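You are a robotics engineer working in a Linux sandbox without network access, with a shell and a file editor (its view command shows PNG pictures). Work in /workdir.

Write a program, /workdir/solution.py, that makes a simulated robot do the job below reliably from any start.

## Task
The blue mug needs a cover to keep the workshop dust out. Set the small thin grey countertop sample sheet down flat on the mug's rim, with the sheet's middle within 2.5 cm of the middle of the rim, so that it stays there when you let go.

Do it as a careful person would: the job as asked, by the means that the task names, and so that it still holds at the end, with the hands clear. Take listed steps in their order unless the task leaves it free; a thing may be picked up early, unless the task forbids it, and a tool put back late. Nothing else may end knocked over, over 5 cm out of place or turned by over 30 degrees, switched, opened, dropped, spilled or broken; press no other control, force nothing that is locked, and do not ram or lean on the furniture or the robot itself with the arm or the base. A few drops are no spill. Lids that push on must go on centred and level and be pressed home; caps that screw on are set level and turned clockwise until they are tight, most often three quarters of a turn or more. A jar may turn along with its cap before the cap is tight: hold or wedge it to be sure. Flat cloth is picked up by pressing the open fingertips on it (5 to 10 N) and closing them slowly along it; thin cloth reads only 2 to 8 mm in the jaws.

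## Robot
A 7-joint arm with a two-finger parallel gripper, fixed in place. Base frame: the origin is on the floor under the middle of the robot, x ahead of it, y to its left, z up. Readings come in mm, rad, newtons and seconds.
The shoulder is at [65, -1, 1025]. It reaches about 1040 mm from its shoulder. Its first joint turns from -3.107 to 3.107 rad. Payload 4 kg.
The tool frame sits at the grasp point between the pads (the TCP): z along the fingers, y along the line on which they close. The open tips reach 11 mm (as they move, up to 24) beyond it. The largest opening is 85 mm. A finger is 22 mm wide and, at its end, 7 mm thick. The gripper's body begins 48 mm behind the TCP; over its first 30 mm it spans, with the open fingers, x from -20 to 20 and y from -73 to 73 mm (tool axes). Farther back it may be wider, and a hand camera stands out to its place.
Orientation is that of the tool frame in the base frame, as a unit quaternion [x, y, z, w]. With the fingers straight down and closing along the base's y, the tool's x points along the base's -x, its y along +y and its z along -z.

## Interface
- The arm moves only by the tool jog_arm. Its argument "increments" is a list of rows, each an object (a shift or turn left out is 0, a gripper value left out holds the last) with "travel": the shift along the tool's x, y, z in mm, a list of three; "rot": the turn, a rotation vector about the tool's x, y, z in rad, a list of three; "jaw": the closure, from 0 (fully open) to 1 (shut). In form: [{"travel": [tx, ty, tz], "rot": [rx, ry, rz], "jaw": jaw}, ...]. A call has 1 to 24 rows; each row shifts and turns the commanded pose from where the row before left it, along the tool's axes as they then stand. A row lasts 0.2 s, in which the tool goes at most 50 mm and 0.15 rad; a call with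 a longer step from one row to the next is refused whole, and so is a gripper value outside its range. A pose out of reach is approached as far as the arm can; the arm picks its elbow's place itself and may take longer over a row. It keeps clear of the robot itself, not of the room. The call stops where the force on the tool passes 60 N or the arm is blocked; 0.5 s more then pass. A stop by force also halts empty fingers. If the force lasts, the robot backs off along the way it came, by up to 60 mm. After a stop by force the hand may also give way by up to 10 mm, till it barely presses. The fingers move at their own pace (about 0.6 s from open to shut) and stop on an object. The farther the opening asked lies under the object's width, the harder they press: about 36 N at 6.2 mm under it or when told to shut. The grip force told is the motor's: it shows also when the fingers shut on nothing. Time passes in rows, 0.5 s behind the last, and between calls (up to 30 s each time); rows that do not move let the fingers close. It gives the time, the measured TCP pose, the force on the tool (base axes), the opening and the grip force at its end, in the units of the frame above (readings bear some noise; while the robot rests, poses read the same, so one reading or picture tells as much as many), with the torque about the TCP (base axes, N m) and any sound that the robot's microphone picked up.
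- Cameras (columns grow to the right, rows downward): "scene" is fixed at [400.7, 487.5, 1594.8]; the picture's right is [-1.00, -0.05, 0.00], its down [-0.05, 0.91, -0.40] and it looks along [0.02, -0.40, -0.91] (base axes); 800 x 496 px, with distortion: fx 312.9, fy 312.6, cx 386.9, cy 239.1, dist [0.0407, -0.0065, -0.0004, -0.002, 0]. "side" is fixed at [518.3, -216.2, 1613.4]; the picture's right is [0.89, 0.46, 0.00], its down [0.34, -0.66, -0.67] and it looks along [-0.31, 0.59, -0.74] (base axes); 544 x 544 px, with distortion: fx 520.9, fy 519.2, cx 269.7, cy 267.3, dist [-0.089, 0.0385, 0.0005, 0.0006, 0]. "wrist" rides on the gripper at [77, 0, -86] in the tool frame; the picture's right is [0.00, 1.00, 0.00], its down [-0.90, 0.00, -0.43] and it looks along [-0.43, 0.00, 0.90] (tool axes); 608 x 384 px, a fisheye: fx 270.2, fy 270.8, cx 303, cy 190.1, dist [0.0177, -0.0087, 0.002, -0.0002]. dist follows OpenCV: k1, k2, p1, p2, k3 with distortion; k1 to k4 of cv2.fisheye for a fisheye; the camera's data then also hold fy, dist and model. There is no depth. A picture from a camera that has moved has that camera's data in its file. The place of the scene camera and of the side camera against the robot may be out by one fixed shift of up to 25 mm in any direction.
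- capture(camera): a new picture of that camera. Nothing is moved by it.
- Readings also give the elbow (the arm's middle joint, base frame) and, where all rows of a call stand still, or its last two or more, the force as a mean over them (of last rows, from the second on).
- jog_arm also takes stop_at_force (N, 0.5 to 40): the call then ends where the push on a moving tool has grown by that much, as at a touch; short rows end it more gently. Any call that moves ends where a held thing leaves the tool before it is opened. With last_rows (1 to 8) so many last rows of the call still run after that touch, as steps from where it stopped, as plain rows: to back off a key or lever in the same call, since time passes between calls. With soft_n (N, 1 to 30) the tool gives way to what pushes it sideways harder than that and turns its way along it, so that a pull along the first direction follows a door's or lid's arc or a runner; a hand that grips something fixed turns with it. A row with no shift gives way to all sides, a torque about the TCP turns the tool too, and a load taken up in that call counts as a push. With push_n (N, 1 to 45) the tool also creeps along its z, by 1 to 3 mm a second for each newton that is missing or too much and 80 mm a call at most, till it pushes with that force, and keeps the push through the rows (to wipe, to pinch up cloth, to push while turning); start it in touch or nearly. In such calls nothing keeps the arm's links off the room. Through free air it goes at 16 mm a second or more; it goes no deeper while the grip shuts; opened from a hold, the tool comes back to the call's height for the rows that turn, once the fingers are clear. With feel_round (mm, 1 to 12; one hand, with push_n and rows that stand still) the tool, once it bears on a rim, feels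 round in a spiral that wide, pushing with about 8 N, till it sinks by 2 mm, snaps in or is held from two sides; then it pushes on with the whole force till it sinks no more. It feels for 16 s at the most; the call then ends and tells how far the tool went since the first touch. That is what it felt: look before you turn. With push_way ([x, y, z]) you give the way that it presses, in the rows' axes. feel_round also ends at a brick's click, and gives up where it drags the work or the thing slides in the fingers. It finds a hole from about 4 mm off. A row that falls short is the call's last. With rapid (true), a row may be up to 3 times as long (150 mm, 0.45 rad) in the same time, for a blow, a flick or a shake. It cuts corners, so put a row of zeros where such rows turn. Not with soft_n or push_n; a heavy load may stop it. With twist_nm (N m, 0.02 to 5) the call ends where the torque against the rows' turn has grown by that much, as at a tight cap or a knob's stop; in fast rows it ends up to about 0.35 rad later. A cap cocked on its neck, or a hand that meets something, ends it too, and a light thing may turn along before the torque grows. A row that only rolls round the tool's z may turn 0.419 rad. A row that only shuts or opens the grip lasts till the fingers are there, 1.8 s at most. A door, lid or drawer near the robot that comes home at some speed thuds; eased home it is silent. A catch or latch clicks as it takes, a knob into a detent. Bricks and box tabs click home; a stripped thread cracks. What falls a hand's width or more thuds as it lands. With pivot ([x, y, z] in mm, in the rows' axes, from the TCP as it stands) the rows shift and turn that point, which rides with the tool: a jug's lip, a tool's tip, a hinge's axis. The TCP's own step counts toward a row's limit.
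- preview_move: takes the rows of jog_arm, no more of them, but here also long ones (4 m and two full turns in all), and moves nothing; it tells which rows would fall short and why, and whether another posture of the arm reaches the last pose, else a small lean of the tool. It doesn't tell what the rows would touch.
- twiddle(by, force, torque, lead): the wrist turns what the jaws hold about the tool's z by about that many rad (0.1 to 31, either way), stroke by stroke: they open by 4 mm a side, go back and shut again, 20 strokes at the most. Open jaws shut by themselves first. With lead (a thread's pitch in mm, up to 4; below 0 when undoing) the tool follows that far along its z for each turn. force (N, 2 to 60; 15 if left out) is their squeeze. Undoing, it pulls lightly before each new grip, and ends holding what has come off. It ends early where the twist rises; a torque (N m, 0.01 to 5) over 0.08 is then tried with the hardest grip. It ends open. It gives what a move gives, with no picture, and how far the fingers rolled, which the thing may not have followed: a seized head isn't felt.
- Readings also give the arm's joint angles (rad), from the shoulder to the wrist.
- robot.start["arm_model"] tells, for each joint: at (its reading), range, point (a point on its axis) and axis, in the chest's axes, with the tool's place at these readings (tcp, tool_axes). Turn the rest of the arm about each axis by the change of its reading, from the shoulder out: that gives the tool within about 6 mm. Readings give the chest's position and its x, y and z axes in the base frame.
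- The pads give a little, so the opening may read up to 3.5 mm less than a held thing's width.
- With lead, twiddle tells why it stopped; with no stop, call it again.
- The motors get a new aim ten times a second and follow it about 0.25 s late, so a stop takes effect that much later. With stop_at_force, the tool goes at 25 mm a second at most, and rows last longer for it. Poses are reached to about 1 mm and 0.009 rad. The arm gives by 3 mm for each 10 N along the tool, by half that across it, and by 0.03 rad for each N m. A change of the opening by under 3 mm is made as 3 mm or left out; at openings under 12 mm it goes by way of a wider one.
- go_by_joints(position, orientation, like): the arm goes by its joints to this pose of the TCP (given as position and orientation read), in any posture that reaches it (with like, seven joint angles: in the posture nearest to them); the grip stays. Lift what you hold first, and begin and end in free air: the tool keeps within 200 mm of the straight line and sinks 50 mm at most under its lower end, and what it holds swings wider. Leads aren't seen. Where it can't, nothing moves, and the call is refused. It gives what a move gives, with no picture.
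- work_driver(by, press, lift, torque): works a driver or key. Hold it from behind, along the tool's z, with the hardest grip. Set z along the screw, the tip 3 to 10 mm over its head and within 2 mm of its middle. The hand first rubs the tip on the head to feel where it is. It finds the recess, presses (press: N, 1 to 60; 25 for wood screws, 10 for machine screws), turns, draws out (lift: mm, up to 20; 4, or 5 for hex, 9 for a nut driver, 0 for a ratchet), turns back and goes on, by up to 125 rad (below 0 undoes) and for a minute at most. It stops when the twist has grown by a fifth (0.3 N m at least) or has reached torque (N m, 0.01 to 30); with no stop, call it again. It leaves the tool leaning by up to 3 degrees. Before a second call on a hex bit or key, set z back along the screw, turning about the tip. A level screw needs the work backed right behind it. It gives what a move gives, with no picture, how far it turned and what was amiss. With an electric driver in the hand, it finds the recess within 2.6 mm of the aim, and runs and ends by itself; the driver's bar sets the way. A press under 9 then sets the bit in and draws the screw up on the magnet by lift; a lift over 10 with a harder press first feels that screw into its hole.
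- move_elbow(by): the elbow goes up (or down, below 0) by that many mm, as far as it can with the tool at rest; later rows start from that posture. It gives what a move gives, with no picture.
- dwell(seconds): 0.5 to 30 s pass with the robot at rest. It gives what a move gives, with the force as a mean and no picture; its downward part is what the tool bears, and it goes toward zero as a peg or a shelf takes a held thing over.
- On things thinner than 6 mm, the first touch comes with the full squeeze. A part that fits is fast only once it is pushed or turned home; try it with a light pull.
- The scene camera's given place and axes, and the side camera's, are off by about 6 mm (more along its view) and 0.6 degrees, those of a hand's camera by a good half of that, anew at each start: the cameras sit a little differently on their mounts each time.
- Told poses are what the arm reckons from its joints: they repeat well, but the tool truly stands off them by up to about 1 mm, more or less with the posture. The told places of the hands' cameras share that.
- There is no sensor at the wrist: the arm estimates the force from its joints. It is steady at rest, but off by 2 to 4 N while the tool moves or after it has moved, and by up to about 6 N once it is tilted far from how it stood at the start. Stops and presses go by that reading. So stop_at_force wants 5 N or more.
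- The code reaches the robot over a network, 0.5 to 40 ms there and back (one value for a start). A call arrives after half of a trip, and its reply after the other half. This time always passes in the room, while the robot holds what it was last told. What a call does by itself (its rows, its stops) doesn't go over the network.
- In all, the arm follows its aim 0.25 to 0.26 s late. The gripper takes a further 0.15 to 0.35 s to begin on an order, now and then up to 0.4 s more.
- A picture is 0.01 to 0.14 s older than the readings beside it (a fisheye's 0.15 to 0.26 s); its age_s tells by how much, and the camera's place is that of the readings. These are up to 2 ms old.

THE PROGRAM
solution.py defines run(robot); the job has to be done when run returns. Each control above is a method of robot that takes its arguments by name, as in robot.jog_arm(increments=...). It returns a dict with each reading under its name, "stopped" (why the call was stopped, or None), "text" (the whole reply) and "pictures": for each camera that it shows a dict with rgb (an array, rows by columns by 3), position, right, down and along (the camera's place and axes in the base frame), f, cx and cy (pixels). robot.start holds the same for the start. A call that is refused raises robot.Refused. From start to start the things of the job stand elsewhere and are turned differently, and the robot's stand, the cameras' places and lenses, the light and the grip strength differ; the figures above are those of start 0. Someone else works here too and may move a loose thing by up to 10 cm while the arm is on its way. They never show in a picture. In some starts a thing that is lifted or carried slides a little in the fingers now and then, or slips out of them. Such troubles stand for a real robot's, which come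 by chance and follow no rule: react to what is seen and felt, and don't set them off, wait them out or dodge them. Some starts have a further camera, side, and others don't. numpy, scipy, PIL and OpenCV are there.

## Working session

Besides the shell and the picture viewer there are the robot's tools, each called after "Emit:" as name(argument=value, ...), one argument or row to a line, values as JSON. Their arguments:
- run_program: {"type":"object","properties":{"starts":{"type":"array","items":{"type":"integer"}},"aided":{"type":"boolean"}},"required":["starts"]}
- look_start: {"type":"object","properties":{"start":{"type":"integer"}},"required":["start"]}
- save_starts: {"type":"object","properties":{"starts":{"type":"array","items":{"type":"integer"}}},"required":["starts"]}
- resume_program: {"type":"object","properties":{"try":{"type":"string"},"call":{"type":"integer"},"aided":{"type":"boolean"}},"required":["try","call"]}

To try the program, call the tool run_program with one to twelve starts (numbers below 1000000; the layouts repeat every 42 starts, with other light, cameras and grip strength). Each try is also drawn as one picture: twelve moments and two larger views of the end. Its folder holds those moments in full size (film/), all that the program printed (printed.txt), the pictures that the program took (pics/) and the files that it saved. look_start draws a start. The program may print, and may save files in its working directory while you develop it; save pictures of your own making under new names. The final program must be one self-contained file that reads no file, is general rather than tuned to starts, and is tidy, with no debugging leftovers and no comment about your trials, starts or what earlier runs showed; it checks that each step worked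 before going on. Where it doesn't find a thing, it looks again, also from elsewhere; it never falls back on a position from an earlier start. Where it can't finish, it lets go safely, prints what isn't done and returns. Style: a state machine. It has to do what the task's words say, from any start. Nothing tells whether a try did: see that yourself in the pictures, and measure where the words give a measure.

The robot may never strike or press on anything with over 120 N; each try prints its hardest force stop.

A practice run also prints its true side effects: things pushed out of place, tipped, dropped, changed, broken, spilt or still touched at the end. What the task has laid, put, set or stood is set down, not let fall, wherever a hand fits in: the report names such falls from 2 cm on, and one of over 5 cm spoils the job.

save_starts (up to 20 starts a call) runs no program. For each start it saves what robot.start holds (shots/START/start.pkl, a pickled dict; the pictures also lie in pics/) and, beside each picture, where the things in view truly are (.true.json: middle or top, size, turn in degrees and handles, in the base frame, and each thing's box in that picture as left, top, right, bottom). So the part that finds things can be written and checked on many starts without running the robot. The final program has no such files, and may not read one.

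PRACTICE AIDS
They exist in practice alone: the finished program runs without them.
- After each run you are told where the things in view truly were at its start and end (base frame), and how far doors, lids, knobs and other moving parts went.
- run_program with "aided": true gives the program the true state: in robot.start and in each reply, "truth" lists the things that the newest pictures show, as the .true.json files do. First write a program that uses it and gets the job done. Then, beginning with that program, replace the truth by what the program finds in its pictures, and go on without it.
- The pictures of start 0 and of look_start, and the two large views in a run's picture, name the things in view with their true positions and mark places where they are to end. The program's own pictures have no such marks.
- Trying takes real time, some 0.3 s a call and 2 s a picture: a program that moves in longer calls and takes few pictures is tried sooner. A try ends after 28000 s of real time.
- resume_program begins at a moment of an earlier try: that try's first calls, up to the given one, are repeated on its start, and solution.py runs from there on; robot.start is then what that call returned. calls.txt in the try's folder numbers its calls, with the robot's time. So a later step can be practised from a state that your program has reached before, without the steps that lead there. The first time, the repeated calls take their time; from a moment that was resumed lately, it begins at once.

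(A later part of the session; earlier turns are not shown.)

```bash
cd /workdir && awk '/STATE approach/{n++} n==1' runs/019_start74/log.txt | cut -c1-200 | head -16; grep -B2 -A2 REFUSED runs/019_start74/log.txt runs/019_start62/log.txt | cut -c1-250; grep -A8 "STATE approach" runs/019_start74/log.txt | grep -E "sheet \[|rim \[" | cut -c1-120 | head -20
```

```text
STATE approach
   #35 jog_arm 1  t 53.2 p [370.7, 598.7, 1101.9] F [-0.3, -0.7, 1.6] w 78.0 gf 0.0 j [1.16, 0.58, 0.16, 0.98, -0.11, 1.15, 0.07] 
   #36 jog_arm 3  t 54.3 p [376.1, 605.0, 1056.3] F [-0.3, -0.5, 0.4] w 78.4 gf 0.1 j [1.13, 0.86, 0.16, 0.52, -0.13, 1.59, 0.03] 
   #38 capture wrist
     rim [0.2, 229.8, 980.9] score 0.00 (True,)
     sheet [384.9, 621.1, 889.9] 62.0 score 0.32 reach 130 
   #39 jog_arm 4 {'stop_at_force': 9.0} t 61.1 p [375.2, 602.8, 933.1] F [0.2, 0.2, 1.5] w 78.0 gf 0.0 j [1.12, 1.05, 0.14, 0.48, -0.13, 1.61, 0.03] 
   #41 capture wrist
     rim [0.1, 227.9, 982.9] score 0.00 (True,)
     sheet [385.4, 582.0, 873.9] 151.4 score 0.22 reach 130 
   est top 887.9 None mug [167.4, 488.8, 980.9] n 2 err [-3.4, 2.2] herr [1.0, 6.0] sheet [384.9, 621.1, 889.9] 62
STATE recover
   #42 jog_arm 1  t 63.1 p [375.1, 602.9, 933.4] F [0.3, 0.3, 1.4] w 78.0 gf 0.1 j [1.12, 1.05, 0.14, 0.48, -0.13, 1.61, 0.03] 
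   #43 jog_arm 5  t 64.7 p [375.4, 603.3, 1057.1] F [1.3, -0.1, 0.8] w 78.0 gf 0.0 j [1.12, 0.86, 0.13, 0.51, -0.11, 1.6, 0.03] 
   #44 jog_arm 1  t 65.6 p [375.2, 603.3, 1057.9] F [1.2, 0.5, 0.3] w 85.2 gf 0.1 j [1.12, 0.86, 0.13, 0.5, -0.11, 1.61, 0.03] 
   est top 887.9 None mug [167.4, 488.8, 980.9] n 2 err [-3.4, 2.2] herr [1.0, 6.0] sheet [384.9, 621.1, 889.9] 62
runs/019_start74/log.txt-     rim [162.4, 485.8, 982.9] score 0.75 (True,)
runs/019_start74/log.txt-     sheet [-31.9, 367.9, 873.9] 133.4 score 0.13 reach 400 
runs/019_start74/log.txt:   go_by_joints REFUSED it found no way there; nothing moved
runs/019_start74/log.txt-   #120 jog_arm 6  t 162.3 p [-124.8, 633.5, 1103.5] F [-0.4, -0.9, 1.6] w 85.2 gf 0.0 j [1.52, 0.62, -0.7, 1.03, 0.5, 1.19, -0.27] 
runs/019_start74/log.txt-   #122 capture wrist
--
runs/019_start74/log.txt-     rim [73.3, 523.9, 982.9] score 0.17 (True,)
runs/019_start74/log.txt-     sheet [-233.6, 255.5, 889.9] 126.7 score 0.13 reach 400 
runs/019_start74/log.txt:   go_by_joints REFUSED it found no way there; nothing moved
runs/019_start74/log.txt-   #137 jog_arm 6  t 188.0 p [-405.1, 467.6, 1101.0] F [-0.1, 0.4, 1.5] w 85.2 gf 0.1 j [1.85, 0.91, -1.5, 1.01, 1.18, 1.49, -0.55] 
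runs/019_start74/log.txt-   #138 jog_arm 1  t 188.7 p [-406.5, 467.7, 1103.6] F [-0.2, 0.4, 1.6] w 85.2 gf 0.0 j [1.85, 0.9, -1.5, 1.03, 1.19, 1.48, -0.56] 
--
runs/019_start62/log.txt-     rim [239.9, 493.5, 978.4] score 0.79 (True,)
runs/019_start62/log.txt-     sheet [79.3, 750.0, 887.4] 138.0 score 0.17 reach 400 
runs/019_start62/log.txt:   go_by_joints REFUSED it found no way there; nothing moved
runs/019_start62/log.txt-   #27 jog_arm 6  t 37.1 p [-33.1, 653.3, 1099.0] F [-1.4, 0.7, -2.4] w 85.1 gf 0.1 j [1.59, 0.55, -0.24, 1.05, 0.17, 1.12, -0.1] 
runs/019_start62/log.txt-   #29 capture wrist
     rim [0.2, 229.8, 980.9] score 0.00 (True,)
     sheet [384.9, 621.1, 889.9] 62.0 score 0.32 reach 130 
     rim [0.1, 227.9, 982.9] score 0.00 (True,)
     rim [0.1, 229.0, 982.9] score 0.00 (True,)
     sheet [384.6, 620.7, 889.9] 62.0 score 0.33 reach 130 
     rim [-0.3, 228.3, 982.9] score 0.00 (True,)
     rim [1.2, 228.8, 982.9] score 0.00 (True,)
     sheet [384.4, 620.7, 887.9] 62.0 score 0.32 reach 130 
     rim [0.4, 227.4, 980.9] score 0.00 (True,)
     rim [1.1, 229.5, 980.9] score 0.00 (True,)
     sheet [384.6, 621.0, 889.9] 62.0 score 0.35 reach 130 
     rim [0.1, 228.4, 982.9] score 0.00 (True,)
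     rim [505.3, -173.4, 982.9] score 0.06 (True,)
     sheet [559.0, -0.4, 887.9] 134.7 score 0.58 reach 130 
```

```bash
cd /workdir && wc -l main.py && sed -n 1,480p main.py
```

```text
950 main.py
"""Cover the blue mug with the grey countertop sample.

The hand camera finds the worktop, the mug's rim and the sheet. The sheet is pinched lightly by its long
edges, carried just above the rim's level, lowered until it bears on the rim, and let go. Each step is
checked by sight or touch, and a failed check leads back to the step that mends it.
Lengths are in mm, angles in rad, forces in N, places in the robot's base frame.
"""
import copy
import itertools
from collections import Counter
from contextlib import suppress
from dataclasses import dataclass, replace
from enum import Enum, auto
from functools import lru_cache

import cv2
import numpy as np
from scipy.spatial.transform import Rotation

SHEET_LENGTH, SHEET_WIDTH, SHEET_THICKNESS = 95.0, 52.0, 4.0
MUG_RADIUS, MUG_HEIGHT, HANDLE_REACH = 39.0, 95.0, 77.0

OPEN_WIDE, OPEN_PINCH, OPEN_RELEASE = 78.0, SHEET_WIDTH - 5, SHEET_WIDTH + 12
OVERVIEW_HEIGHT, TRAVEL_HEIGHT = 215.0, 170.0    # of the TCP over the worktop
CARRY_GAP = 16.0                 # between the rim and the carried sheet
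CAMERA_PITCH = np.radians(25)    # the hand's pitch at which its camera looks straight down
TOUCH_FORCE, GUARD_FORCE = 5.0, 9.0
WELL_PLACED = 17.0               # the sheet's middle from the rim's, as measured
SHEET_MATCH, HOLD_MATCH, RIM_MATCH, ARC_MATCH = 0.28, 0.17, 0.5, 0.33    # least scores that count as seen
MOST_VISITS = 16                 # to any one state

UP = np.array([0.0, 0.0, 1.0])
ALL_ROUND = np.radians(np.arange(0, 360, 5))


# ------------------------------------------------------------------------------------------ geometry

def wrap(angle):
    return (angle + np.pi) % (2 * np.pi) - np.pi


def heading(angle):
    return np.stack([np.cos(angle), np.sin(angle)], axis=-1)


def at_height(place, z):
    xy = np.asarray(place, float)[..., :2]
    return np.concatenate([xy, np.broadcast_to(z, xy.shape[:-1])[..., None]], axis=-1)


def apart(a, b):
    """Distance as seen from above."""
    return np.linalg.norm(a[..., :2] - b[..., :2], axis=-1)


def turn(rotation_vector):
    return Rotation.from_rotvec(rotation_vector).as_matrix()


def turn_of(matrix):
    return Rotation.from_matrix(matrix).as_rotvec()


def hand_axes(yaw, pitch=0.0):
    """The tool frame with its x along the yaw and its fingers down, pitched toward that x."""
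    return turn(yaw * UP) @ np.diag([1.0, -1.0, -1.0]) @ turn([0.0, pitch, 0.0])


def yaw_of(axes):
    return np.arctan2(axes[0, 1], -axes[1, 1])


def box_points(xs, ys, zs, spacing=np.inf):
    """Points that fill a box, its corners at least."""
    ticks = [np.linspace(a, b, 2 + int(abs(b - a) / spacing)) for a, b in (xs, ys, zs)]
    return np.stack(np.meshgrid(*ticks), axis=-1).reshape(-1, 3)


def level_grid(centre, reach, step):
    """A square of points on the level plane through centre: columns along x, rows along y."""
    ticks = np.arange(-round(reach / step), round(reach / step) + 1) * step
    return centre + at_height(np.dstack(np.meshgrid(ticks, ticks)), 0.0)


def tip_reach(opening):
    """How far the fingertips stand out beyond the TCP; they swing on an arc as they close."""
    return np.sqrt(57.15 ** 2 - (opening / 2 - 4.9) ** 2) - 32.04


def tip_drop(opening, pitch):
    """How far the lowest corner of the fingertips lies under the TCP."""
    return tip_reach(opening) * np.cos(pitch) + 11 * abs(np.sin(pitch))


def gripper_boxes(opening):
    """The palm, the fingers and their links in the tool frame."""
    half, tip = opening / 2, tip_reach(opening)
    return [((-25, 25), (-40, 40), (-90, -48))] + [box for side in (-1, 1) for box in (
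        ((-11, 11), (side * half, side * (half + 8)), (tip - 38, tip)),
        ((-19, 19), (side * half * 0.6, side * (half * 0.3 + 62)), (-90, tip - 36)))]


@lru_cache
def hand_points(opening):
    """Points all over the fingers, the gripper's body and the camera, in the tool frame."""
    body = [((-60, 45), (-45, 45), (-150, -86)), ((45, 102), (-30, 30), (-130, -84))]
    return np.concatenate([box_points(*box, 14) for box in gripper_boxes(opening) + body])


@dataclass
class Sheet:
    centre: np.ndarray
    yaw: float
    score: float = 0.0

    def points(self, margin=0.0):
        half = np.array([SHEET_LENGTH / 2 + margin, SHEET_WIDTH / 2 + margin, SHEET_THICKNESS / 2])
        return self.centre + box_points(*zip(-half, half), 12) @ turn(self.yaw * UP).T

    def differs_from(self, other, shift):
        return apart(self.centre, other.centre) > shift or abs(wrap(2 * (self.yaw - other.yaw))) > 0.2


@dataclass
class Mug:
    rim: np.ndarray        # the middle of the rim
    handles: np.ndarray    # the directions in which the handle may point

    def body_points(self):
        circle = self.rim[:2] + MUG_RADIUS * heading(np.linspace(0, 2 * np.pi, 24))
        return np.concatenate([at_height(circle, self.rim[2] - drop) for drop in (0.0, MUG_HEIGHT)])

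    def clearance(self, points):
        """The gap, seen from above, between the mug and those points that are low enough to meet it."""
        low = points[points[:, 2] < self.rim[2] + 12]
        handle = np.concatenate([self.rim[:2] + reach * heading(self.handles) for reach in (50, 60, HANDLE_REACH - 7)])
        return min(apart(low, self.rim).min(initial=np.inf) - MUG_RADIUS,
                   apart(low[:, None], handle).min(initial=np.inf) - 8)


@dataclass
class Grip:
    """A way to pinch the sheet: the hand's yaw and pitch, and how far the sheet's middle lies ahead."""
    yaw: float
    pitch: float
    ahead: float

    def pose(self, middle, gap=0.0, opening=SHEET_WIDTH):
        """The hand's pose with the fingertips that gap over the underside of a sheet with this middle."""
        z = middle[2] - SHEET_THICKNESS / 2 + tip_drop(opening, self.pitch) + gap
        slant = tip_reach(opening) * np.sin(self.pitch) - 11 * np.sign(self.pitch) * np.cos(self.pitch)
        return at_height(middle[:2] - (self.ahead + slant) * heading(self.yaw), z), hand_axes(self.yaw, self.pitch)

    def along(self, sheet):
        return replace(self, yaw=self.yaw + wrap(2 * (sheet.yaw - self.yaw)) / 2)


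@dataclass
class Hold:
    """How the sheet sits in the fingers. With arrays for its fields, it stands for many such ways at once."""
    middle: np.ndarray    # in the tool frame
    pitch: float          # the hand's pitch at which the sheet is level

    def place(self, points, hand):
        """Where points of the sheet, given from its middle, are with the hand as it stands."""
        in_tool = self.middle[..., None, :] + points @ turn(np.multiply.outer(self.pitch, [0.0, 1.0, 0.0]))
        return hand.position + in_tool @ hand.axes.T

    def pose(self, middle, yaw, gap):
        """The hand's pose with the sheet level, that gap higher than it would lie with this middle."""
        position, axes = Grip(yaw, self.pitch, 0.0).pose(middle, gap)
        return at_height(middle - axes @ self.middle, position[2]), axes

    def nearby(self):
        """The holds that differ from this one by a small shift."""
        shifts = box_points((-3, 3), (-8, 8), (-8, 8), 0.7)
        return Hold(self.middle + shifts, np.full(len(shifts), self.pitch))

    def slid(self, ahead):
        """The holds that this one may slide into, as the side that overhangs the pinch droops."""
        droop, slide, sink = box_points((0, 40), (-6, 6), (0, 3), 0.65).T
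        pitch = self.pitch + np.sign(ahead) * np.radians(droop)
        pinch = self.middle - ahead * turn([0.0, self.pitch, 0.0])[0]
        lengthwise = turn(np.outer(pitch, [0.0, 1.0, 0.0]))[:, 0]
        return Hold(pinch + (ahead + slide)[:, None] * lengthwise + np.outer(sink, [0.0, 0.0, 1.0]), pitch)


# -------------------------------------------------------------------------------------------- vision

def ramp(values, zero, one):
    return np.clip((values - zero) / (one - zero), 0, 1)


def tint_of(rgb):
    """High for the wooden worktop, lower for grey and white things, lowest for blue ones."""
    return np.log((rgb[..., 0] + rgb[..., 1] + 16) / (2 * rgb[..., 2] + 16))


def shifted(image, dx, dy):
    """The image as read dx columns and dy rows farther on."""
    return cv2.warpAffine(image, np.float32([[1, 0, -dx], [0, 1, -dy]]), image.shape[::-1])


def peak(scores):
    return np.unravel_index(np.argmax(scores), scores.shape)


class View:
    """A picture with its camera, read at points of the base frame."""

    def __init__(self, picture):
        self.camera = picture
        self.origin = np.array(picture["position"], float)
        self.axes = np.array([picture["right"], picture["down"], picture["along"]], float)
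        self.rgb = cv2.GaussianBlur(np.asarray(picture["rgb"], np.float32), (0, 0), 0.7)
        rows, columns = np.indices(self.rgb.shape[:2])
        self.usable = np.ones(rows.shape, np.uint8)
        if picture["model"] == "fisheye":
            self.usable[np.hypot(columns - picture["cx"], rows - picture["cy"]) > 0.48 * rows.shape[1]] = 0
        self.wood_tint = self.white_level = None

    def project(self, points):
        camera, k = self.camera, self.camera["dist"]
        x, y, z = np.moveaxis((points - self.origin) @ self.axes.T, -1, 0)
        radius = np.hypot(x, y) + 1e-9
        if camera["model"] == "fisheye":
            angle = np.minimum(np.arctan2(radius, z), 1.5)
            scale = angle * np.polyval([k[3], k[2], k[1], k[0], 1], angle ** 2) / radius
            u, v = x * scale, y * scale
        else:
            x, y = np.array([x, y]) / np.maximum(z, radius / 1.7)
            r2 = x * x + y * y
            scale = np.polyval([k[4], k[1], k[0], 1], r2)
            u = x * scale + 2 * k[2] * x * y + k[3] * (r2 + 2 * x * x)
            v = y * scale + 2 * k[3] * x * y + k[2] * (r2 + 2 * y * y)
        return np.stack([camera["cx"] + camera["f"] * u, camera["cy"] + camera["fy"] * v], axis=-1)

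    def without(self, points, margin=4):
        """The same view with a convex body, and a margin in pixels around it, left out of account."""
        hull = cv2.convexHull(np.round(self.project(points)).astype(np.int32))
        view = copy.copy(self)
        view.usable = cv2.polylines(cv2.fillConvexPoly(self.usable.copy(), hull, 0), [hull], True, 0, 2 * margin + 1)
        return view

    def sample(self, points):
        """The colours at a 2-D array of points, and which of them can be used."""
        pixels = self.project(points).astype(np.float32)
        return (cv2.remap(self.rgb, pixels, None, cv2.INTER_LINEAR),
                cv2.remap(self.usable, pixels, None, cv2.INTER_NEAREST).astype(np.float32))

    def learn_worktop(self, centre, least_tint=-np.inf):
        """Takes the worktop's colour around a point of it as the reference for this picture."""
        rgb, usable = self.sample(level_grid(centre, 250, 6))
        colours = rgb[usable > 0] if usable.sum() > 200 else self.rgb[self.usable > 0]
        tints = tint_of(colours)
        warm = np.percentile(tints, 90)
        self.wood_tint = max(warm - 0.05, least_tint)
        self.white_level = min(1.3 * np.median(colours[tints >= warm - 0.1, 1]), 240)
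        return self

    def classes(self, points):
        """How colourless, how bright, how blue and how usable the picture is at a 2-D array of points."""
        rgb, usable = self.sample(points)
        tint = tint_of(rgb) - self.wood_tint
        blue = ramp(tint, -0.56, -0.72)
        return ramp(tint, -0.11, -0.27) * (1 - blue), ramp(rgb[..., 1] - self.white_level, -10, 10), blue, usable


def blue_spot(view, centre, reach):
    """Roughly where something blue stands amid wood, within reach of centre and at its height."""
    step = 6
    grid = level_grid(centre, reach, step)
    rgb, usable = view.sample(grid)
    tint = tint_of(rgb) - np.median(tint_of(view.rgb))
    blue = cv2.GaussianBlur(ramp(tint, -0.4, -0.6) * usable, (0, 0), 25 / step)
    wood = cv2.GaussianBlur(ramp(tint, 0.0, 0.15) * usable, (0, 0), 60 / step)
    scores = np.sqrt(blue) * wood ** 3 * (apart(grid, centre) < reach)
    return [grid[peak(scores)]] if scores.max() > 0.005 else []


def worktop_height(first, second, lowest, highest):
    """The height at which two views from different places show the same grain, or None."""
    def agreement(z):
        grid = level_grid(at_height((first.origin + second.origin) / 2, z), 150, 2)
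        (a, usable_a), (b, usable_b) = first.sample(grid), second.sample(grid)
        a, b = (cv2.GaussianBlur(rgb[..., 2], (0, 0), 1) - cv2.GaussianBlur(rgb[..., 2], (0, 0), 4) for rgb in (a, b))
        both = cv2.erode(usable_a * usable_b, np.ones((9, 9))) > 0
        return np.mean(np.sign(a[both] * b[both])) if both.sum() > 2000 else 0.0

    height = max(np.arange(lowest, highest, 4.0), key=agreement)
    height = max(height + np.arange(-3, 3.1, 0.5), key=agreement)
    return height if agreement(height) > 0.2 else None


def match_sheet(view, centre, reach, step, yaws):
    """The level rectangle of the sheet's size that is grey inside and best set off on all four sides."""
    grid = level_grid(centre, reach + 65, step)
    colourless, bright, _, usable = view.classes(grid)
    layers = np.dstack([colourless * (1 - bright) * usable, usable])
    middle, in_reach, band = (len(grid) - 1) / 2, apart(grid, centre) <= reach, max(2 * step, 4.0)

    def mean_grey(image, length, width):
        box = cv2.blur(image, tuple(2 * int(size / step / 2) + 1 for size in (length, width)))
        return (box[..., 0] + 0.02) / (box[..., 1] + 0.04)

    def best_at(yaw):
        turned = cv2.warpAffine(layers, cv2.getRotationMatrix2D((middle, middle), np.degrees(yaw), 1), grid.shape[:2])
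        sides = ((mean_grey(turned, band, SHEET_WIDTH - 8), SHEET_LENGTH / 2, np.array([1, 0])),
                 (mean_grey(turned, SHEET_LENGTH - 8, band), SHEET_WIDTH / 2, np.array([0, 1])))
        contrasts = [shifted(strip, *out * (half - band / 2)) - shifted(strip, *out * (half + band / 2))
                     for strip, half, way in sides for out in (way / step, -way / step)]
        scores = mean_grey(turned, SHEET_LENGTH - 6, SHEET_WIDTH - 6) ** 2 * in_reach
        scores *= 0.6 * np.mean(contrasts, axis=0) + 0.4 * np.min(contrasts, axis=0)
        return Sheet(centre + turn(yaw * UP) @ (grid[peak(scores)] - centre), yaw, float(scores.max()))

    return max(map(best_at, yaws), key=lambda sheet: sheet.score)


def find_sheet(view, centre, reach):
    """The sheet, lying level within reach of centre and at about its height, or None."""
    sheet = match_sheet(view, centre, reach, 3.0, np.radians(np.arange(0, 180, 6)))
    for yaw_step in np.radians([2.0, 0.7]):
        sheet = match_sheet(view, sheet.centre, 8, 0.8, sheet.yaw + yaw_step * np.arange(-2, 3))
        ray = (view.origin - sheet.centre) / (view.origin - sheet.centre)[2]
        sheet = max((match_sheet(view, sheet.centre + ray * (z - sheet.centre[2]), 5, 0.8, [sheet.yaw])
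                     for z in centre[2] + np.arange(-16, 17, 2)), key=lambda match: match.score)
    return sheet if sheet.score >= SHEET_MATCH else None


def find_hold(view, hand, holds):
    """That one of many holds whose outline runs best along the edges of something grey, or None."""
    outline = at_height([(x, side) for x in np.linspace(-0.9, 0.9, 12) for side in (-1, 1)]
                        + [(end, y) for y in np.linspace(-0.8, 0.8, 6) for end in (-1, 1)], 0.0)
    inner, outer = (holds.place(outline * [SHEET_LENGTH / 2, SHEET_WIDTH / 2, 0] + out * np.trunc(outline), hand)
                    for out in (-0.8, 0.8))
    (inside, usable_inside), (outside, usable_outside) = view.sample(inner), view.sample(outer)
    contrast, usable = np.sum(np.log((inside + 20) / (outside + 20)) ** 2, axis=-1), usable_inside * usable_outside
    scores = np.sum(usable * view.classes(inner)[0] * contrast / (contrast + 0.1), axis=1) / (usable.sum(axis=1) + 2)
    best = np.argmax(scores)
    return Hold(holds.middle[best], holds.pitch[best]) if scores[best] >= HOLD_MATCH else None


def match_rim(view, centre, reach, step, with_blue):
    """The middle of the level circle of the rim's size along which edges run best, and how well they do."""
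    grid = level_grid(centre, reach + 85, step)
    colourless, _, blue, usable = view.classes(grid)
    usable = cv2.erode(usable, np.ones((3, 3)))
    gy, gx = np.gradient(cv2.GaussianBlur(np.log(view.sample(grid)[0] + 20), (0, 0), 0.6 / step), step, axis=(0, 1))
    upright, slanted, strength = (cv2.GaussianBlur(term.sum(axis=-1), (0, 0), 1 / step)
                                  for term in (gx * gx - gy * gy, 2 * gx * gy, gx * gx + gy * gy))
    weight = usable * (colourless + blue) / (strength + 0.002)
    x, y, _ = np.moveaxis(level_grid(np.zeros(3), MUG_RADIUS + 4, step), -1, 0)
    ring = np.exp(-0.5 * ((np.hypot(x, y) - MUG_RADIUS + 2) / 1.3) ** 2)
    ring, angle = ring / ring.sum(), 2 * np.arctan2(y, x)
    along_ring = (cv2.filter2D(np.float32(upright * weight), -1, ring * np.cos(angle))
                  + cv2.filter2D(np.float32(slanted * weight), -1, ring * np.sin(angle)))
    seen = cv2.filter2D(usable, -1, ring)
    scores = along_ring / (seen + 0.08) * (apart(grid, centre) <= reach)
    if with_blue:
        side = 2 * int(HANDLE_REACH / step) + 1
        scores *= ramp(cv2.blur(blue * usable, (side, side)) * (side * step) ** 2, 0, 40) * ramp(seen, 0.3, 0.5)
    return grid[peak(scores)], scores.max()


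def find_rim(view, centre, reach, covered=False):
    """The middle of the rim within reach of centre, or None. A covered rim shows only two short arcs."""
    rough, _ = match_rim(view, centre, reach, 1.5, not covered)
    middle, score = match_rim(view, rough, 5, 0.6, not covered)
    return middle if score >= (ARC_MATCH if covered else RIM_MATCH) else None


def handle_directions(view, rim):
    """The directions from the mug's axis in which the view shows the handle, or else does not rule it out."""
    arch = np.array([(52, 20), (61, 22), (68, 29), (71, 40)])    # its middle line: out from the axis, under the rim
    points = at_height(rim[:2] + arch[:, :1] * heading(ALL_ROUND)[:, None], rim[2] - arch[:, 1])
    colourless, _, blue, usable = view.without(Mug(rim, ALL_ROUND).body_points(), 1).classes(points)
    possible = ALL_ROUND[np.mean((1 - colourless - blue) * usable, axis=1) < 0.3]
    shown = ALL_ROUND[np.mean(blue * usable, axis=1) > 0.7]
    return possible[np.abs(wrap(possible[:, None] - shown)).min(axis=1) < 0.27] if len(shown) else possible


def is_bare(view, points):
    """Whether the view shows nothing but worktop at these points."""
    colourless, _, blue, usable = view.classes(points[None])
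    return usable.mean() > 0.4 and np.sum((colourless + blue) * usable) < 0.1 * usable.sum()


# ----------------------------------------------------------------------------------------------- arm

class Slipped(Exception):
    """The sheet has left the fingers."""


class Askew(Exception):
    """The fingers hold something, but the sheet is not seen in them in a way that could be levelled."""


class Blocked(Exception):
    """The hand did not get where it was sent."""


class ArmModel:
    """The arm's kinematics, to tell beforehand which poses it reaches with its elbow up."""

    def __init__(self, start):
        model, chest, origin = start["arm_model"], np.array(start["chest axes"]), np.array(start["chest position"])
        self.readings, self.limits = np.array(model["at"]), np.array(model["range"])
        self.points, self.ways = np.array(model["point"]) @ chest + origin, np.array(model["axis"]) @ chest
        self.tcp, self.tool = np.array(model["tcp"]) @ chest + origin, (np.array(model["tool_axes"]) @ chest).T
        self.base = self.points[0]

    def azimuth(self, place):
        return np.arctan2(place[1] - self.base[1], place[0] - self.base[0])

    def forward(self, joints):
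        """The tool's position and axes, and a point and the direction of each joint's axis."""
        axes, shift, points, ways = np.eye(3), np.zeros(3), [], []
        for point, way, step in zip(self.points, self.ways, turn(self.ways * (joints - self.readings)[:, None])):
            points.append(axes @ point + shift)
            ways.append(axes @ way)
            axes, shift = axes @ step, shift + axes @ (point - step @ point)
        return axes @ self.tcp + shift, axes @ self.tool, np.array(points), np.array(ways)

    def solve(self, position, axes):
        """Joint angles for a pose, well inside their ranges and short of a stretched elbow, or None."""
        azimuth, free = self.azimuth(position), [0, 1, 3, 4, 5, 6]
        joints = np.array([azimuth, 0.5, 0.0, 1.2, 0.0, 1.44, wrap(yaw_of(axes) - azimuth)])
        for _ in range(20):
            tcp, tool, points, ways = self.forward(joints)
            error = np.concatenate([position - tcp, 300 * turn_of(axes @ tool.T)])
            if np.linalg.norm(error) < 0.5:
                joints[6] = wrap(joints[6])
                inside = np.all((joints > self.limits[:, 0] + 0.1) & (joints < self.limits[:, 1] - 0.1))
                return joints if inside and joints[3] > 0.35 and abs(joints[6]) < 2.8 else None
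            jacobian = np.hstack([np.cross(ways, tcp - points), 300 * ways])[free]
            step = np.linalg.solve(jacobian @ jacobian.T + 25 * np.eye(6), jacobian @ error)
            joints[free] += step * 0.4 / max(np.abs(step).max(), 0.4)
            joints[3] = max(joints[3], 0.1)
        return None

    def reaches(self, position, axes):
        return self.solve(position, axes) is not None

    def leaned(self, position, axes):
        """The axes with the fingers leaned outward just enough to reach the position, or None."""
        sideways = at_height(heading(self.azimuth(position) - np.pi / 2), 0.0)
        options = (turn(lean * sideways) @ axes for lean in np.radians(np.arange(0, 41, 5)))
        return next((option for option in options if self.reaches(position, option)), None)


class Arm:
    """Checked moves. They raise Blocked where the hand falls short and Slipped where it loses the sheet."""

    def __init__(self, robot):
        self.robot, self.model, self.holding = robot, ArmModel(robot.start), False
        self.note(robot.start)

    def note(self, readings):
        self.position = np.array(readings["position"], float)
        self.axes = Rotation.from_quat(readings["orientation"]).as_matrix()
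        self.joints, self.opening = np.array(readings["joint angles"]), readings["width"]
        if self.holding and not self.pinches_sheet():
            self.holding = False
            raise Slipped
        return not readings.get("stopped")

    def pinches_sheet(self):
        return abs(self.opening - SHEET_WIDTH) < 3

    def jog(self, rows, **options):
        """Runs the rows and tells whether they ran without a stop."""
        return all(self.note(self.robot.jog_arm(increments=rows[first:first + 24], **options))
                   for first in range(0, len(rows), 24))

    def glide(self, position, axes, step, **options):
        """Jogs in a straight line, turning the way round that keeps the last joint within its range."""
        spin = wrap(yaw_of(axes) - yaw_of(self.axes))
        last_joint = self.joints[6] + spin - wrap(self.model.azimuth(position) - self.model.azimuth(self.position))
        spin += wrap(last_joint) - last_joint
        tilt, shift = turn_of(self.axes.T @ turn(-spin * UP) @ axes), position - self.position
```

```bash
cd /workdir && sed -n 480,960p main.py
```

```text
        tilt, shift = turn_of(self.axes.T @ turn(-spin * UP) @ axes), position - self.position
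        count = int(max(np.linalg.norm(shift) / step, (abs(spin) + np.linalg.norm(tilt)) / 0.12)) + 1
        frames = [turn(share * spin * UP) @ self.axes @ turn(share * tilt) for share in np.linspace(0, 1, count + 1)]
        return self.jog([{"travel": (before.T @ shift / count).tolist(), "rot": turn_of(before.T @ after).tolist()}
                         for before, after in zip(frames, frames[1:])], **options)

    def is_at(self, position, axes, distance, angle):
        return np.linalg.norm(position - self.position) < distance and np.linalg.norm(turn_of(axes.T @ self.axes)) < angle

    def move(self, position, axes, step=35.0, **options):
        for _ in range(3):
            if self.is_at(position, axes, 1.5, 0.012):
                return
            if not self.glide(position, axes, step, **options):
                raise Blocked
        if not self.is_at(position, axes, 4.0, 0.03):
            raise Blocked

    def reach(self, position, axes, step=35.0, **options):
        """A move through free air, in which the hand leans outward if it has to."""
        axes = self.model.leaned(position, axes)
        if axes is None:
            raise Blocked
        self.move(position, axes, step, **options)

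    def rise(self, z, step=25.0):
        if self.position[2] < z - 5:
            self.reach(at_height(self.position, z), self.axes, step)

    def travel(self, position, axes):
        """A move high over the worktop, which also takes the arm out of an unusual posture if it can."""
        joints, usual = self.model.solve(position, axes), self.model.solve(self.position, self.axes)
        if joints is not None and (usual is None or np.abs(usual - self.joints).max() > 0.3):
            try:
                self.note(self.robot.go_by_joints(position=position.tolist(), like=joints.tolist(),
                                                  orientation=Rotation.from_matrix(axes).as_quat().tolist()))
            except self.robot.Refused:
                pass    # The straight move below gets there in the present posture.
        self.reach(position, axes)

    def feel_down(self, lowest):
        """Lowers the hand slowly and tells whether it touched something before the lowest height."""
        return not self.glide(at_height(self.position, lowest), self.axes, 1.5, stop_at_force=TOUCH_FORCE)

    def open_to(self, opening):
        self.holding = False
        self.jog([{"jaw": max(1 - opening / 85, 0.0)}])

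    def pinch(self, sink):
        """Closes on the sheet in stages, drawing back as the tips swing out, so that they keep their level."""
        openings, rows = [OPEN_WIDE, 72.0, 66.0, 59.0, OPEN_PINCH], []
        for before, after in zip(openings, openings[1:]):
            back = tip_reach(max(after, SHEET_WIDTH)) - tip_reach(before) - sink / (len(openings) - 1)
            rows += [{"travel": [0.0, 0.0, -float(back)]}, {"jaw": 1 - after / 85}]
        self.jog(rows)
        self.holding = self.pinches_sheet()
        return self.holding

    def look(self):
        """A picture of the hand camera, taken at rest, with the fingers left out of account."""
        self.note(self.robot.dwell(seconds=0.5))
        view = View(self.robot.capture(camera="wrist")["pictures"]["wrist"])
        for box in gripper_boxes(self.opening):
            view = view.without(self.position + box_points(*box, 20) @ self.axes.T)
        return view

    def fixed_views(self):
        names = [name for name in self.robot.start["pictures"] if name != "wrist"]
        return [View(self.robot.capture(camera=name)["pictures"][name]) for name in names]


# ----------------------------------------------------------------------------------------------- job

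class State(Enum):
    FIND_MUG = auto()
    FIND_SHEET = auto()
    APPROACH = auto()
    DRAG = auto()
    GRIP = auto()
    CARRY = auto()
    SET_DOWN = auto()
    CHECK = auto()
    PUT_BACK = auto()
    RECOVER = auto()
    DONE = auto()
    FAILED = auto()


class Job:
    """The state machine: each state has a method of its name, which returns the next state."""

    def __init__(self, robot):
        self.arm = Arm(robot)
        self.model = self.arm.model
        self.troubles = (Slipped, Blocked, robot.Refused)
        self.start_height = self.arm.position[2]
        self.seen_top = None     # the worktop's height as the hand camera sees it
        self.felt_top = None     # and as the fingertips felt it
        self.wood_tint = -np.inf    # the worktop's tint in the hand camera's overviews
        self.mug = self.sheet = self.grip_plan = None
        self.views = []          # those of the last search for the mug
        self.sheet_overview = None
        self.pickup = None       # the sheet as it last lay on the worktop when it was taken
        self.first_hold = self.hold = None    # as the sheet was pinched, and as it was last seen
        self.doubted_rim = None  # where the sheet bore on something, but no rim showed beside it
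        self.problem = None

    def run(self):
        state, visits = State.FIND_MUG, Counter()
        while state not in (State.DONE, State.FAILED):
            visits[state] += 1
            if visits[state] > MOST_VISITS:
                state = self.fail(f"the step {state.name} kept failing")
                continue
            try:
                state = getattr(self, state.name.lower())()
            except Askew:
                state = State.PUT_BACK
            except self.troubles:
                state = State.RECOVER
        if state is State.DONE:
            print(f"The sheet lies on the mug, {apart(self.sheet.centre, self.mug.rim):.0f} mm from the rim's middle.")
        else:
            self.let_go()
            print(f"Not done: the sheet is not set on the middle of the mug's rim, because {self.problem}.")

    def fail(self, problem):
        self.problem = self.problem or problem
        return State.FAILED

    # What is known of the things.

    @property
    def top(self):
        return self.seen_top if self.felt_top is None else self.felt_top

    def is_on_mug(self, sheet):
        return sheet.centre[2] > self.seen_top + MUG_HEIGHT / 2

    def lying_middle(self, place, on_mug):
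        """The middle of a sheet that lies at this place, on the mug or on the worktop."""
        return at_height(place, self.top + on_mug * MUG_HEIGHT + SHEET_THICKNESS / 2)

    @property
    def held_middle(self):
        return self.arm.position + self.arm.axes @ self.hold.middle

    def look(self):
        view = self.arm.look()
        return view.learn_worktop(at_height(view.origin, self.seen_top), self.wood_tint - 0.04)

    def look_past_sheet(self):
        """A view in which the held sheet is measured and then left out of account."""
        view = self.look()
        hold = find_hold(view, self.arm, self.first_hold.slid(self.grip_plan.ahead))
        if hold is None:
            raise Askew
        self.hold = hold
        return view.without(hold.place(Sheet(np.zeros(3), 0.0).points(), self.arm), 3)

    def see_mug(self, view, near, reach):
        """Updates the mug from a view that shows its open rim, and tells whether it does."""
        rim = find_rim(view, at_height(near, self.seen_top + MUG_HEIGHT), reach)
        if rim is None:
            return False
        handles = handle_directions(view, rim)
        if self.mug is not None and apart(rim, self.mug.rim) < 20 and np.isin(handles, self.mug.handles).any():
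            handles = np.intersect1d(handles, self.mug.handles)
        self.mug = Mug(rim, handles if len(handles) else ALL_ROUND)
        return True

    def see_sheet(self, view, near, reach, on_mug):
        """The sheet as a view shows it within reach of a place, on the mug or on the worktop, or None."""
        if not on_mug:
            view = view.without(self.mug.body_points(), 2)
        return find_sheet(view, at_height(near, self.seen_top + on_mug * MUG_HEIGHT + SHEET_THICKNESS / 2), reach)

    def see_covered_mug(self, view):
        """Updates both things from a view that shows the sheet on the rim, and tells whether it does."""
        sheet = self.see_sheet(view, self.mug.rim, 60, on_mug=True)
        rim = sheet and find_rim(view.without(sheet.points(), 3), sheet.centre - UP * SHEET_THICKNESS / 2, 45, True)
        if rim is None:
            return False
        self.sheet, self.mug = sheet, replace(self.mug, rim=rim)
        return True

    # Looking around.

    def lookouts(self, hints):
        """Places to look at: the hinted ones, then a fan around the arm's direction."""
        yield from hints
        middle = self.model.azimuth(self.arm.position if self.mug is None else self.mug.rim)
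        for aside, radius in itertools.product((0, 0.5, -0.5, 1.0, -1.0, 1.5, -1.5), (480, 680)):
            yield self.model.base[:2] + radius * heading(middle + aside)

    def go_over(self, place, aside=0.0):
        """Takes the camera high over a place, looking straight down, and tells whether it got there."""
        azimuth, radius = self.model.azimuth(place), np.clip(apart(place, self.model.base), 430, 760)
        height = self.start_height if self.seen_top is None else self.top + OVERVIEW_HEIGHT
        spot = self.model.base[:2] + (radius - 20) * heading(azimuth) + aside * heading(azimuth + np.pi / 2)
        try:
            self.arm.rise(height - 45)
            self.arm.travel(at_height(spot, height), hand_axes(azimuth, CAMERA_PITCH))
        except Blocked:
            return False
        return True

    # Planning.

    def hand_clearance(self, position, axes, opening):
        return self.mug.clearance(position + hand_points(opening) @ axes.T)

    def placing(self, grip):
        """The grip turned as little as needed to set the sheet on the mug, or None if no yaw reaches."""
        middle, azimuth = self.lying_middle(self.mug.rim, True), self.model.azimuth(self.mug.rim)
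        yaws = sorted(azimuth + np.linspace(-2.6, 2.6, 13), key=lambda yaw: abs(wrap(yaw - azimuth) - wrap(grip.yaw - azimuth)))
        options = (replace(grip, yaw=yaw) for yaw in [grip.yaw] + yaws)
        return next((option for option in options if self.model.reaches(*option.pose(middle, CARRY_GAP + 8))), None)

    def can_pinch(self, sheet, grip, margin):
        on_mug = self.is_on_mug(sheet)
        middle = self.lying_middle(sheet.centre, on_mug)
        clear = on_mug or (self.mug.clearance(sheet.points()) > margin / 3
                           and self.hand_clearance(*grip.pose(middle, 0.0, OPEN_WIDE), OPEN_WIDE) > margin)
        return clear and self.model.reaches(*grip.pose(middle, 40.0))

    def choose_grip(self, sheet, pitches=(0, 10, -10, 20, -20), aheads=(20, 28, 10, 0, -15, -28), margin=15.0):
        """The plainest pinch that keeps clear of the mug and reaches both things, or None."""
        azimuth = self.model.azimuth(sheet.centre)
        yaws = sorted((sheet.yaw, sheet.yaw + np.pi), key=lambda yaw: abs(wrap(yaw - azimuth)))
        grips = (Grip(yaw, np.radians(pitch), ahead) for pitch, ahead, yaw in itertools.product(pitches, aheads, yaws))
        return next((grip for grip in grips if self.can_pinch(sheet, grip, margin) and self.placing(grip)), None)

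    def bare_places(self, sheet):
        """The sheet shifted to places around it, nearest first, with nothing but worktop on the way."""
        view = self.sheet_overview.without(sheet.points(), 6)
        for distance, way in itertools.product(range(30, 271, 30), np.radians(np.arange(0, 360, 15))):
            shifts = np.linspace(0, distance, distance // 15 + 1)[:, None] * at_height(heading(way), 0.0)
            path = [replace(sheet, centre=sheet.centre + shift) for shift in shifts]
            gaps = [self.mug.clearance(stop.points()) for stop in path]
            if (min(gaps[1:]) > min(gaps[0] - 1, 8) and is_bare(view, path[-1].points(18))
                    and all(is_bare(view, stop.points(4)) for stop in path[4:])):
                yield path[-1]

    def presses(self):
        """The hand's poses with the shut fingertips on the sheet and clear of the mug, upright ones first."""
        sheet = self.sheet
        sideways = np.cross(UP, at_height(sheet.centre - self.mug.rim, 0.0)) / apart(sheet.centre, self.mug.rim)
        for lean, ahead, aside in itertools.product((0.0, 0.35), (0, 28, -28), (0, 0.5, -0.5, 1.0, -1.0, 1.5, -1.5)):
            tip = at_height(sheet.centre[:2] + ahead * heading(sheet.yaw), self.top + SHEET_THICKNESS)
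            axes = self.model.leaned(tip + 70 * UP, turn(lean * sideways) @ hand_axes(self.model.azimuth(tip) + aside))
            if axes is not None and self.hand_clearance(tip - tip_reach(0.0) * axes[:, 2], axes, 0.0) > 12:
                yield tip - tip_reach(0.0) * axes[:, 2], axes

    def choose_drag(self):
        """The hand's axes and its first and last position for a drag to where a plain pinch works, or None."""
        presses = list(self.presses())
        goals = (goal for goal in self.bare_places(self.sheet) if self.choose_grip(goal, (0,), (20, 28), 22.0))
        for goal in goals:
            for first, axes in presses:
                path = np.linspace(first, first + at_height(goal.centre - self.sheet.centre, 0.0), 7)
                if min(self.hand_clearance(p, axes, 0.0) for p in path) > 12 and self.model.reaches(path[-1], axes):
                    return axes, path[0], path[-1]
        return None

    # The states.

    def find_mug(self):
        """Looks from above until the mug's rim is seen; two views measure the worktop's height first."""
        level = self.start_height - 200 if self.seen_top is None else self.seen_top + MUG_HEIGHT / 2
        fixed = self.arm.fixed_views()
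        hints = [spot for view in fixed for spot in blue_spot(view, at_height(self.model.base, level), 850)]
        for place in self.lookouts(([] if self.mug is None else [self.mug.rim]) + hints):
            if self.seen_top is None:
                pair = [self.arm.look() for aside in (80.0, -80.0) if self.go_over(place, aside)]
                self.seen_top = worktop_height(*pair, level - 350, level + 100) if len(pair) == 2 else None
            if self.seen_top is None or not self.go_over(place):
                continue
            view = self.look()
            if self.hold and self.see_covered_mug(view):
                return State.CHECK
            if self.see_mug(view, view.origin, 330):
                self.wood_tint = max(self.wood_tint, view.wood_tint)
                self.views = [view] + [each.learn_worktop(at_height(self.mug.rim, self.seen_top)) for each in fixed]
                return State.FIND_SHEET
        return self.fail("the mug was not found")

    def find_sheet(self):
        """Looks for the sheet on the worktop until the hand camera has seen it from nearly above."""
        matches = [self.see_sheet(view, self.mug.rim, 750, False) for view in self.views]
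        hints = [match.centre for match in sorted(filter(None, matches), key=lambda match: -match.score)]
        for place in self.lookouts(hints + ([] if self.sheet is None else [self.sheet.centre])):
            for _ in range(2):
                if not self.go_over(place):
                    break
                view = self.look()
                self.see_mug(view, self.mug.rim, 130)
                sheet = self.see_sheet(view, view.origin, 400, False)
                if sheet is None:
                    break
                if apart(sheet.centre, view.origin) < 130:
                    self.sheet, self.sheet_overview = sheet, view
                    self.wood_tint = max(self.wood_tint, view.wood_tint)
                    return State.APPROACH
                place = sheet.centre
        return self.fail("the sheet was not found lying flat")

    def approach(self):
        """Lowers the open hand over the sheet by stages, and begins anew if either thing has moved."""
        on_mug, grip = self.is_on_mug(self.sheet), self.choose_grip(self.sheet)
        if grip is None:
            return self.fail("the sheet cannot be reached on the mug") if on_mug else State.DRAG
        self.arm.rise(self.top + TRAVEL_HEIGHT)
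        self.arm.open_to(OPEN_WIDE)
        position, axes = grip.pose(self.lying_middle(self.sheet.centre, on_mug))
        self.arm.reach(at_height(position, self.top + TRAVEL_HEIGHT), axes)
        for gap, leeway in ((None, 25.0), (32.0, 8.0)):
            if gap:
                self.arm.move(*grip.pose(self.lying_middle(self.sheet.centre, on_mug), gap, OPEN_WIDE), stop_at_force=GUARD_FORCE)
            view = self.look()
            if on_mug:
                self.see_covered_mug(view)
            else:
                self.see_mug(view, self.arm.position, 200)
            sheet = self.see_sheet(view, self.sheet.centre, 130, on_mug)
            if sheet is None:
                return State.RECOVER
            moved, self.sheet, grip = sheet.differs_from(self.sheet, leeway), sheet, grip.along(sheet)
            if not on_mug:
                self.seen_top = sheet.centre[2] - SHEET_THICKNESS / 2
            if moved or not self.can_pinch(sheet, grip, 7.0):
                return State.APPROACH
            position, axes = grip.pose(self.lying_middle(sheet.centre, on_mug), 0.0, OPEN_WIDE)
            self.arm.reach(at_height(position, self.arm.position[2]), axes)
        self.grip_plan = grip
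        return State.GRIP

    def drag(self):
        """Slides the sheet under the shut fingertips to where it can be pinched."""
        if not self.go_over(self.sheet.centre):
            return State.RECOVER
        self.sheet_overview = self.look()
        self.see_mug(self.sheet_overview, self.mug.rim, 130)
        self.sheet = self.see_sheet(self.sheet_overview, self.sheet.centre, 130, False)
        if self.sheet is None:
            return State.RECOVER
        plan = self.choose_drag()
        if plan is None:
            return self.fail("the sheet can be neither pinched nor slid clear")
        axes, first, last = plan
        self.arm.open_to(0.0)
        self.arm.reach(at_height(first, self.top + TRAVEL_HEIGHT), axes)
        self.arm.move(first + 30 * UP, axes, stop_at_force=GUARD_FORCE)
        if self.arm.feel_down(first[2] - 25):
            self.arm.glide(self.arm.position + last - first, axes, 8.0, push_n=6.0, push_way=(-UP @ axes).tolist())
        self.sheet = replace(self.sheet, centre=self.sheet.centre + last - first)
        self.arm.move(self.arm.position + 25 * UP, axes)
        self.arm.rise(self.top + TRAVEL_HEIGHT)
        return State.RECOVER

    def grip(self):
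        """Sets the fingertips down on both sides of the sheet, pinches it and lifts it clear."""
        on_mug, grip = self.is_on_mug(self.sheet), self.grip_plan
        level = grip.pose(self.lying_middle(self.sheet.centre, on_mug), 0.0, OPEN_WIDE)[0][2]
        touched = self.arm.feel_down(level if on_mug else level - 25)
        sheet = self.see_sheet(self.look(), self.sheet.centre, 130, on_mug)
        if sheet is None or not (on_mug or touched and abs(self.arm.position[2] - level) < 20):
            return State.RECOVER
        moved, self.sheet = sheet.differs_from(self.sheet, 6.0), sheet
        if moved:
            return State.APPROACH
        if not on_mug:
            self.pickup, self.felt_top = sheet, self.arm.position[2] - tip_drop(OPEN_WIDE, grip.pitch)
        if not self.arm.pinch(sink=0.7):
            return State.RECOVER
        expected = Hold((sheet.centre - self.arm.position) @ self.arm.axes, grip.pitch)
        self.first_hold = self.hold = find_hold(self.look(), self.arm, expected.nearby()) or expected
        self.arm.move(self.arm.position + CARRY_GAP * UP, hand_axes(grip.yaw, grip.pitch), 7.0)
        return State.SET_DOWN if on_mug else State.CARRY

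    def carry_to(self, place, yaw, gap=CARRY_GAP):
        """Takes the sheet over a place, that gap above the rim's level; higher where the hand has to lean."""
        position, axes = self.hold.pose(self.lying_middle(place, True), yaw, gap)
        self.arm.reach(position + UP * (0 if self.model.reaches(position, axes) else 20), axes, 22.0)

    def carry(self):
        """Brings the sheet beside the mug, where the whole rim is in view, and measures the rim afresh.
        The sheet stays between the places of the two things, and so over the worktop."""
        if self.held_middle[2] < self.mug.rim[2] + CARRY_GAP / 2:
            self.carry_to(self.held_middle, yaw_of(self.arm.axes))
        rim, back = self.mug.rim, at_height(self.pickup.centre - self.mug.rim, 0.0)
        distance, azimuth = max(np.linalg.norm(back), 1.0), self.model.azimuth(rim)
        across = azimuth + wrap(2 * (np.arctan2(back[1], back[0]) + np.pi / 2 - azimuth)) / 2
        along = azimuth + wrap(2 * (across + np.pi / 2 - azimuth)) / 2
        for aside, yaw, gap in ((105, across, CARRY_GAP), (160, across, 50), (105, along, 50), (0, along, 50),
                                (0, across, 50)):
            self.carry_to(rim + back * min(aside / distance, 1.0), yaw, gap)
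            if self.see_mug(self.look_past_sheet(), rim, 150):
                return State.SET_DOWN if apart(rim, self.mug.rim) < 30 else State.CARRY
        return State.PUT_BACK

    def set_down(self):
        """Lowers the sheet onto the rim and lets go once it bears there, with the rim seen on both sides."""
        grip = self.placing(replace(self.grip_plan, yaw=yaw_of(self.arm.axes), pitch=self.hold.pitch))
        if grip is None:
            return State.PUT_BACK
        self.carry_to(self.mug.rim, grip.yaw)
        rim = find_rim(self.look_past_sheet(), self.mug.rim, 110, covered=True)
        doubted = self.doubted_rim is not None and apart(self.doubted_rim, self.mug.rim) < 5
        if rim is not None and apart(rim, self.mug.rim) > WELL_PLACED and not doubted:
            self.doubted_rim = self.mug.rim
            return State.CARRY
        position, axes = self.hold.pose(self.lying_middle(self.mug.rim, True), grip.yaw, 9.0)
        self.arm.move(position, axes, 8.0)
        bears = self.arm.feel_down(position[2] - 16)
        rim = find_rim(self.look_past_sheet(), self.mug.rim, 110, covered=True)
        if not bears or not (doubted or rim is not None and apart(rim, self.held_middle) < WELL_PLACED):
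            self.doubted_rim = self.mug.rim
            return State.CARRY
        self.arm.open_to(OPEN_RELEASE)
        self.arm.move(self.arm.position + 12 * UP, self.arm.axes, 6.0)
        return State.CHECK

    def check(self):
        """Measures, with the hand clear, where the sheet lies on the rim."""
        self.arm.rise(self.top + TRAVEL_HEIGHT)
        self.arm.open_to(85.0)
        if not self.see_covered_mug(self.look()):
            return State.FIND_MUG
        return State.DONE if apart(self.sheet.centre, self.mug.rim) <= WELL_PLACED else State.APPROACH

    def put_back(self):
        """Lays the held sheet on a bare part of the worktop, to take it anew."""
        grip = replace(self.grip_plan, pitch=self.hold.pitch).along(self.pickup)
        places = itertools.chain([self.pickup], self.bare_places(self.pickup))
        self.sheet = next((sheet for sheet in places if self.can_pinch(sheet, grip, 7.0)), None)
        if self.sheet is None:
            return self.fail("there is no room to take the sheet anew")
        self.carry_to(self.sheet.centre, grip.yaw)
        position, axes = self.hold.pose(self.lying_middle(self.sheet.centre, False), grip.yaw, 15.0)
        self.arm.move(position, axes, stop_at_force=GUARD_FORCE)
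        self.arm.feel_down(position[2] - 25)
        self.arm.open_to(OPEN_RELEASE)
        return State.RECOVER

    def recover(self):
        """After a slip, a miss or a blocked move: takes the hand up, to look at everything again."""
        if self.arm.holding:
            self.arm.rise(self.top + MUG_HEIGHT + 50)
            return State.CARRY
        self.arm.open_to(max(self.arm.opening, OPEN_RELEASE))
        if self.seen_top is not None:
            self.arm.rise(self.top + TRAVEL_HEIGHT)
        self.arm.open_to(85.0)
        return State.FIND_MUG

    def let_go(self):
        """Sets a held sheet down, on the worktop or else on whatever is under it, and takes the hand clear."""
        with suppress(*self.troubles):
            if self.arm.holding:
                self.put_back()
        with suppress(*self.troubles):
            if self.arm.holding:
                self.arm.feel_down(self.top)
                self.arm.open_to(OPEN_RELEASE)
        with suppress(*self.troubles):
            self.recover()


def run(robot):
    Job(robot).run()
```

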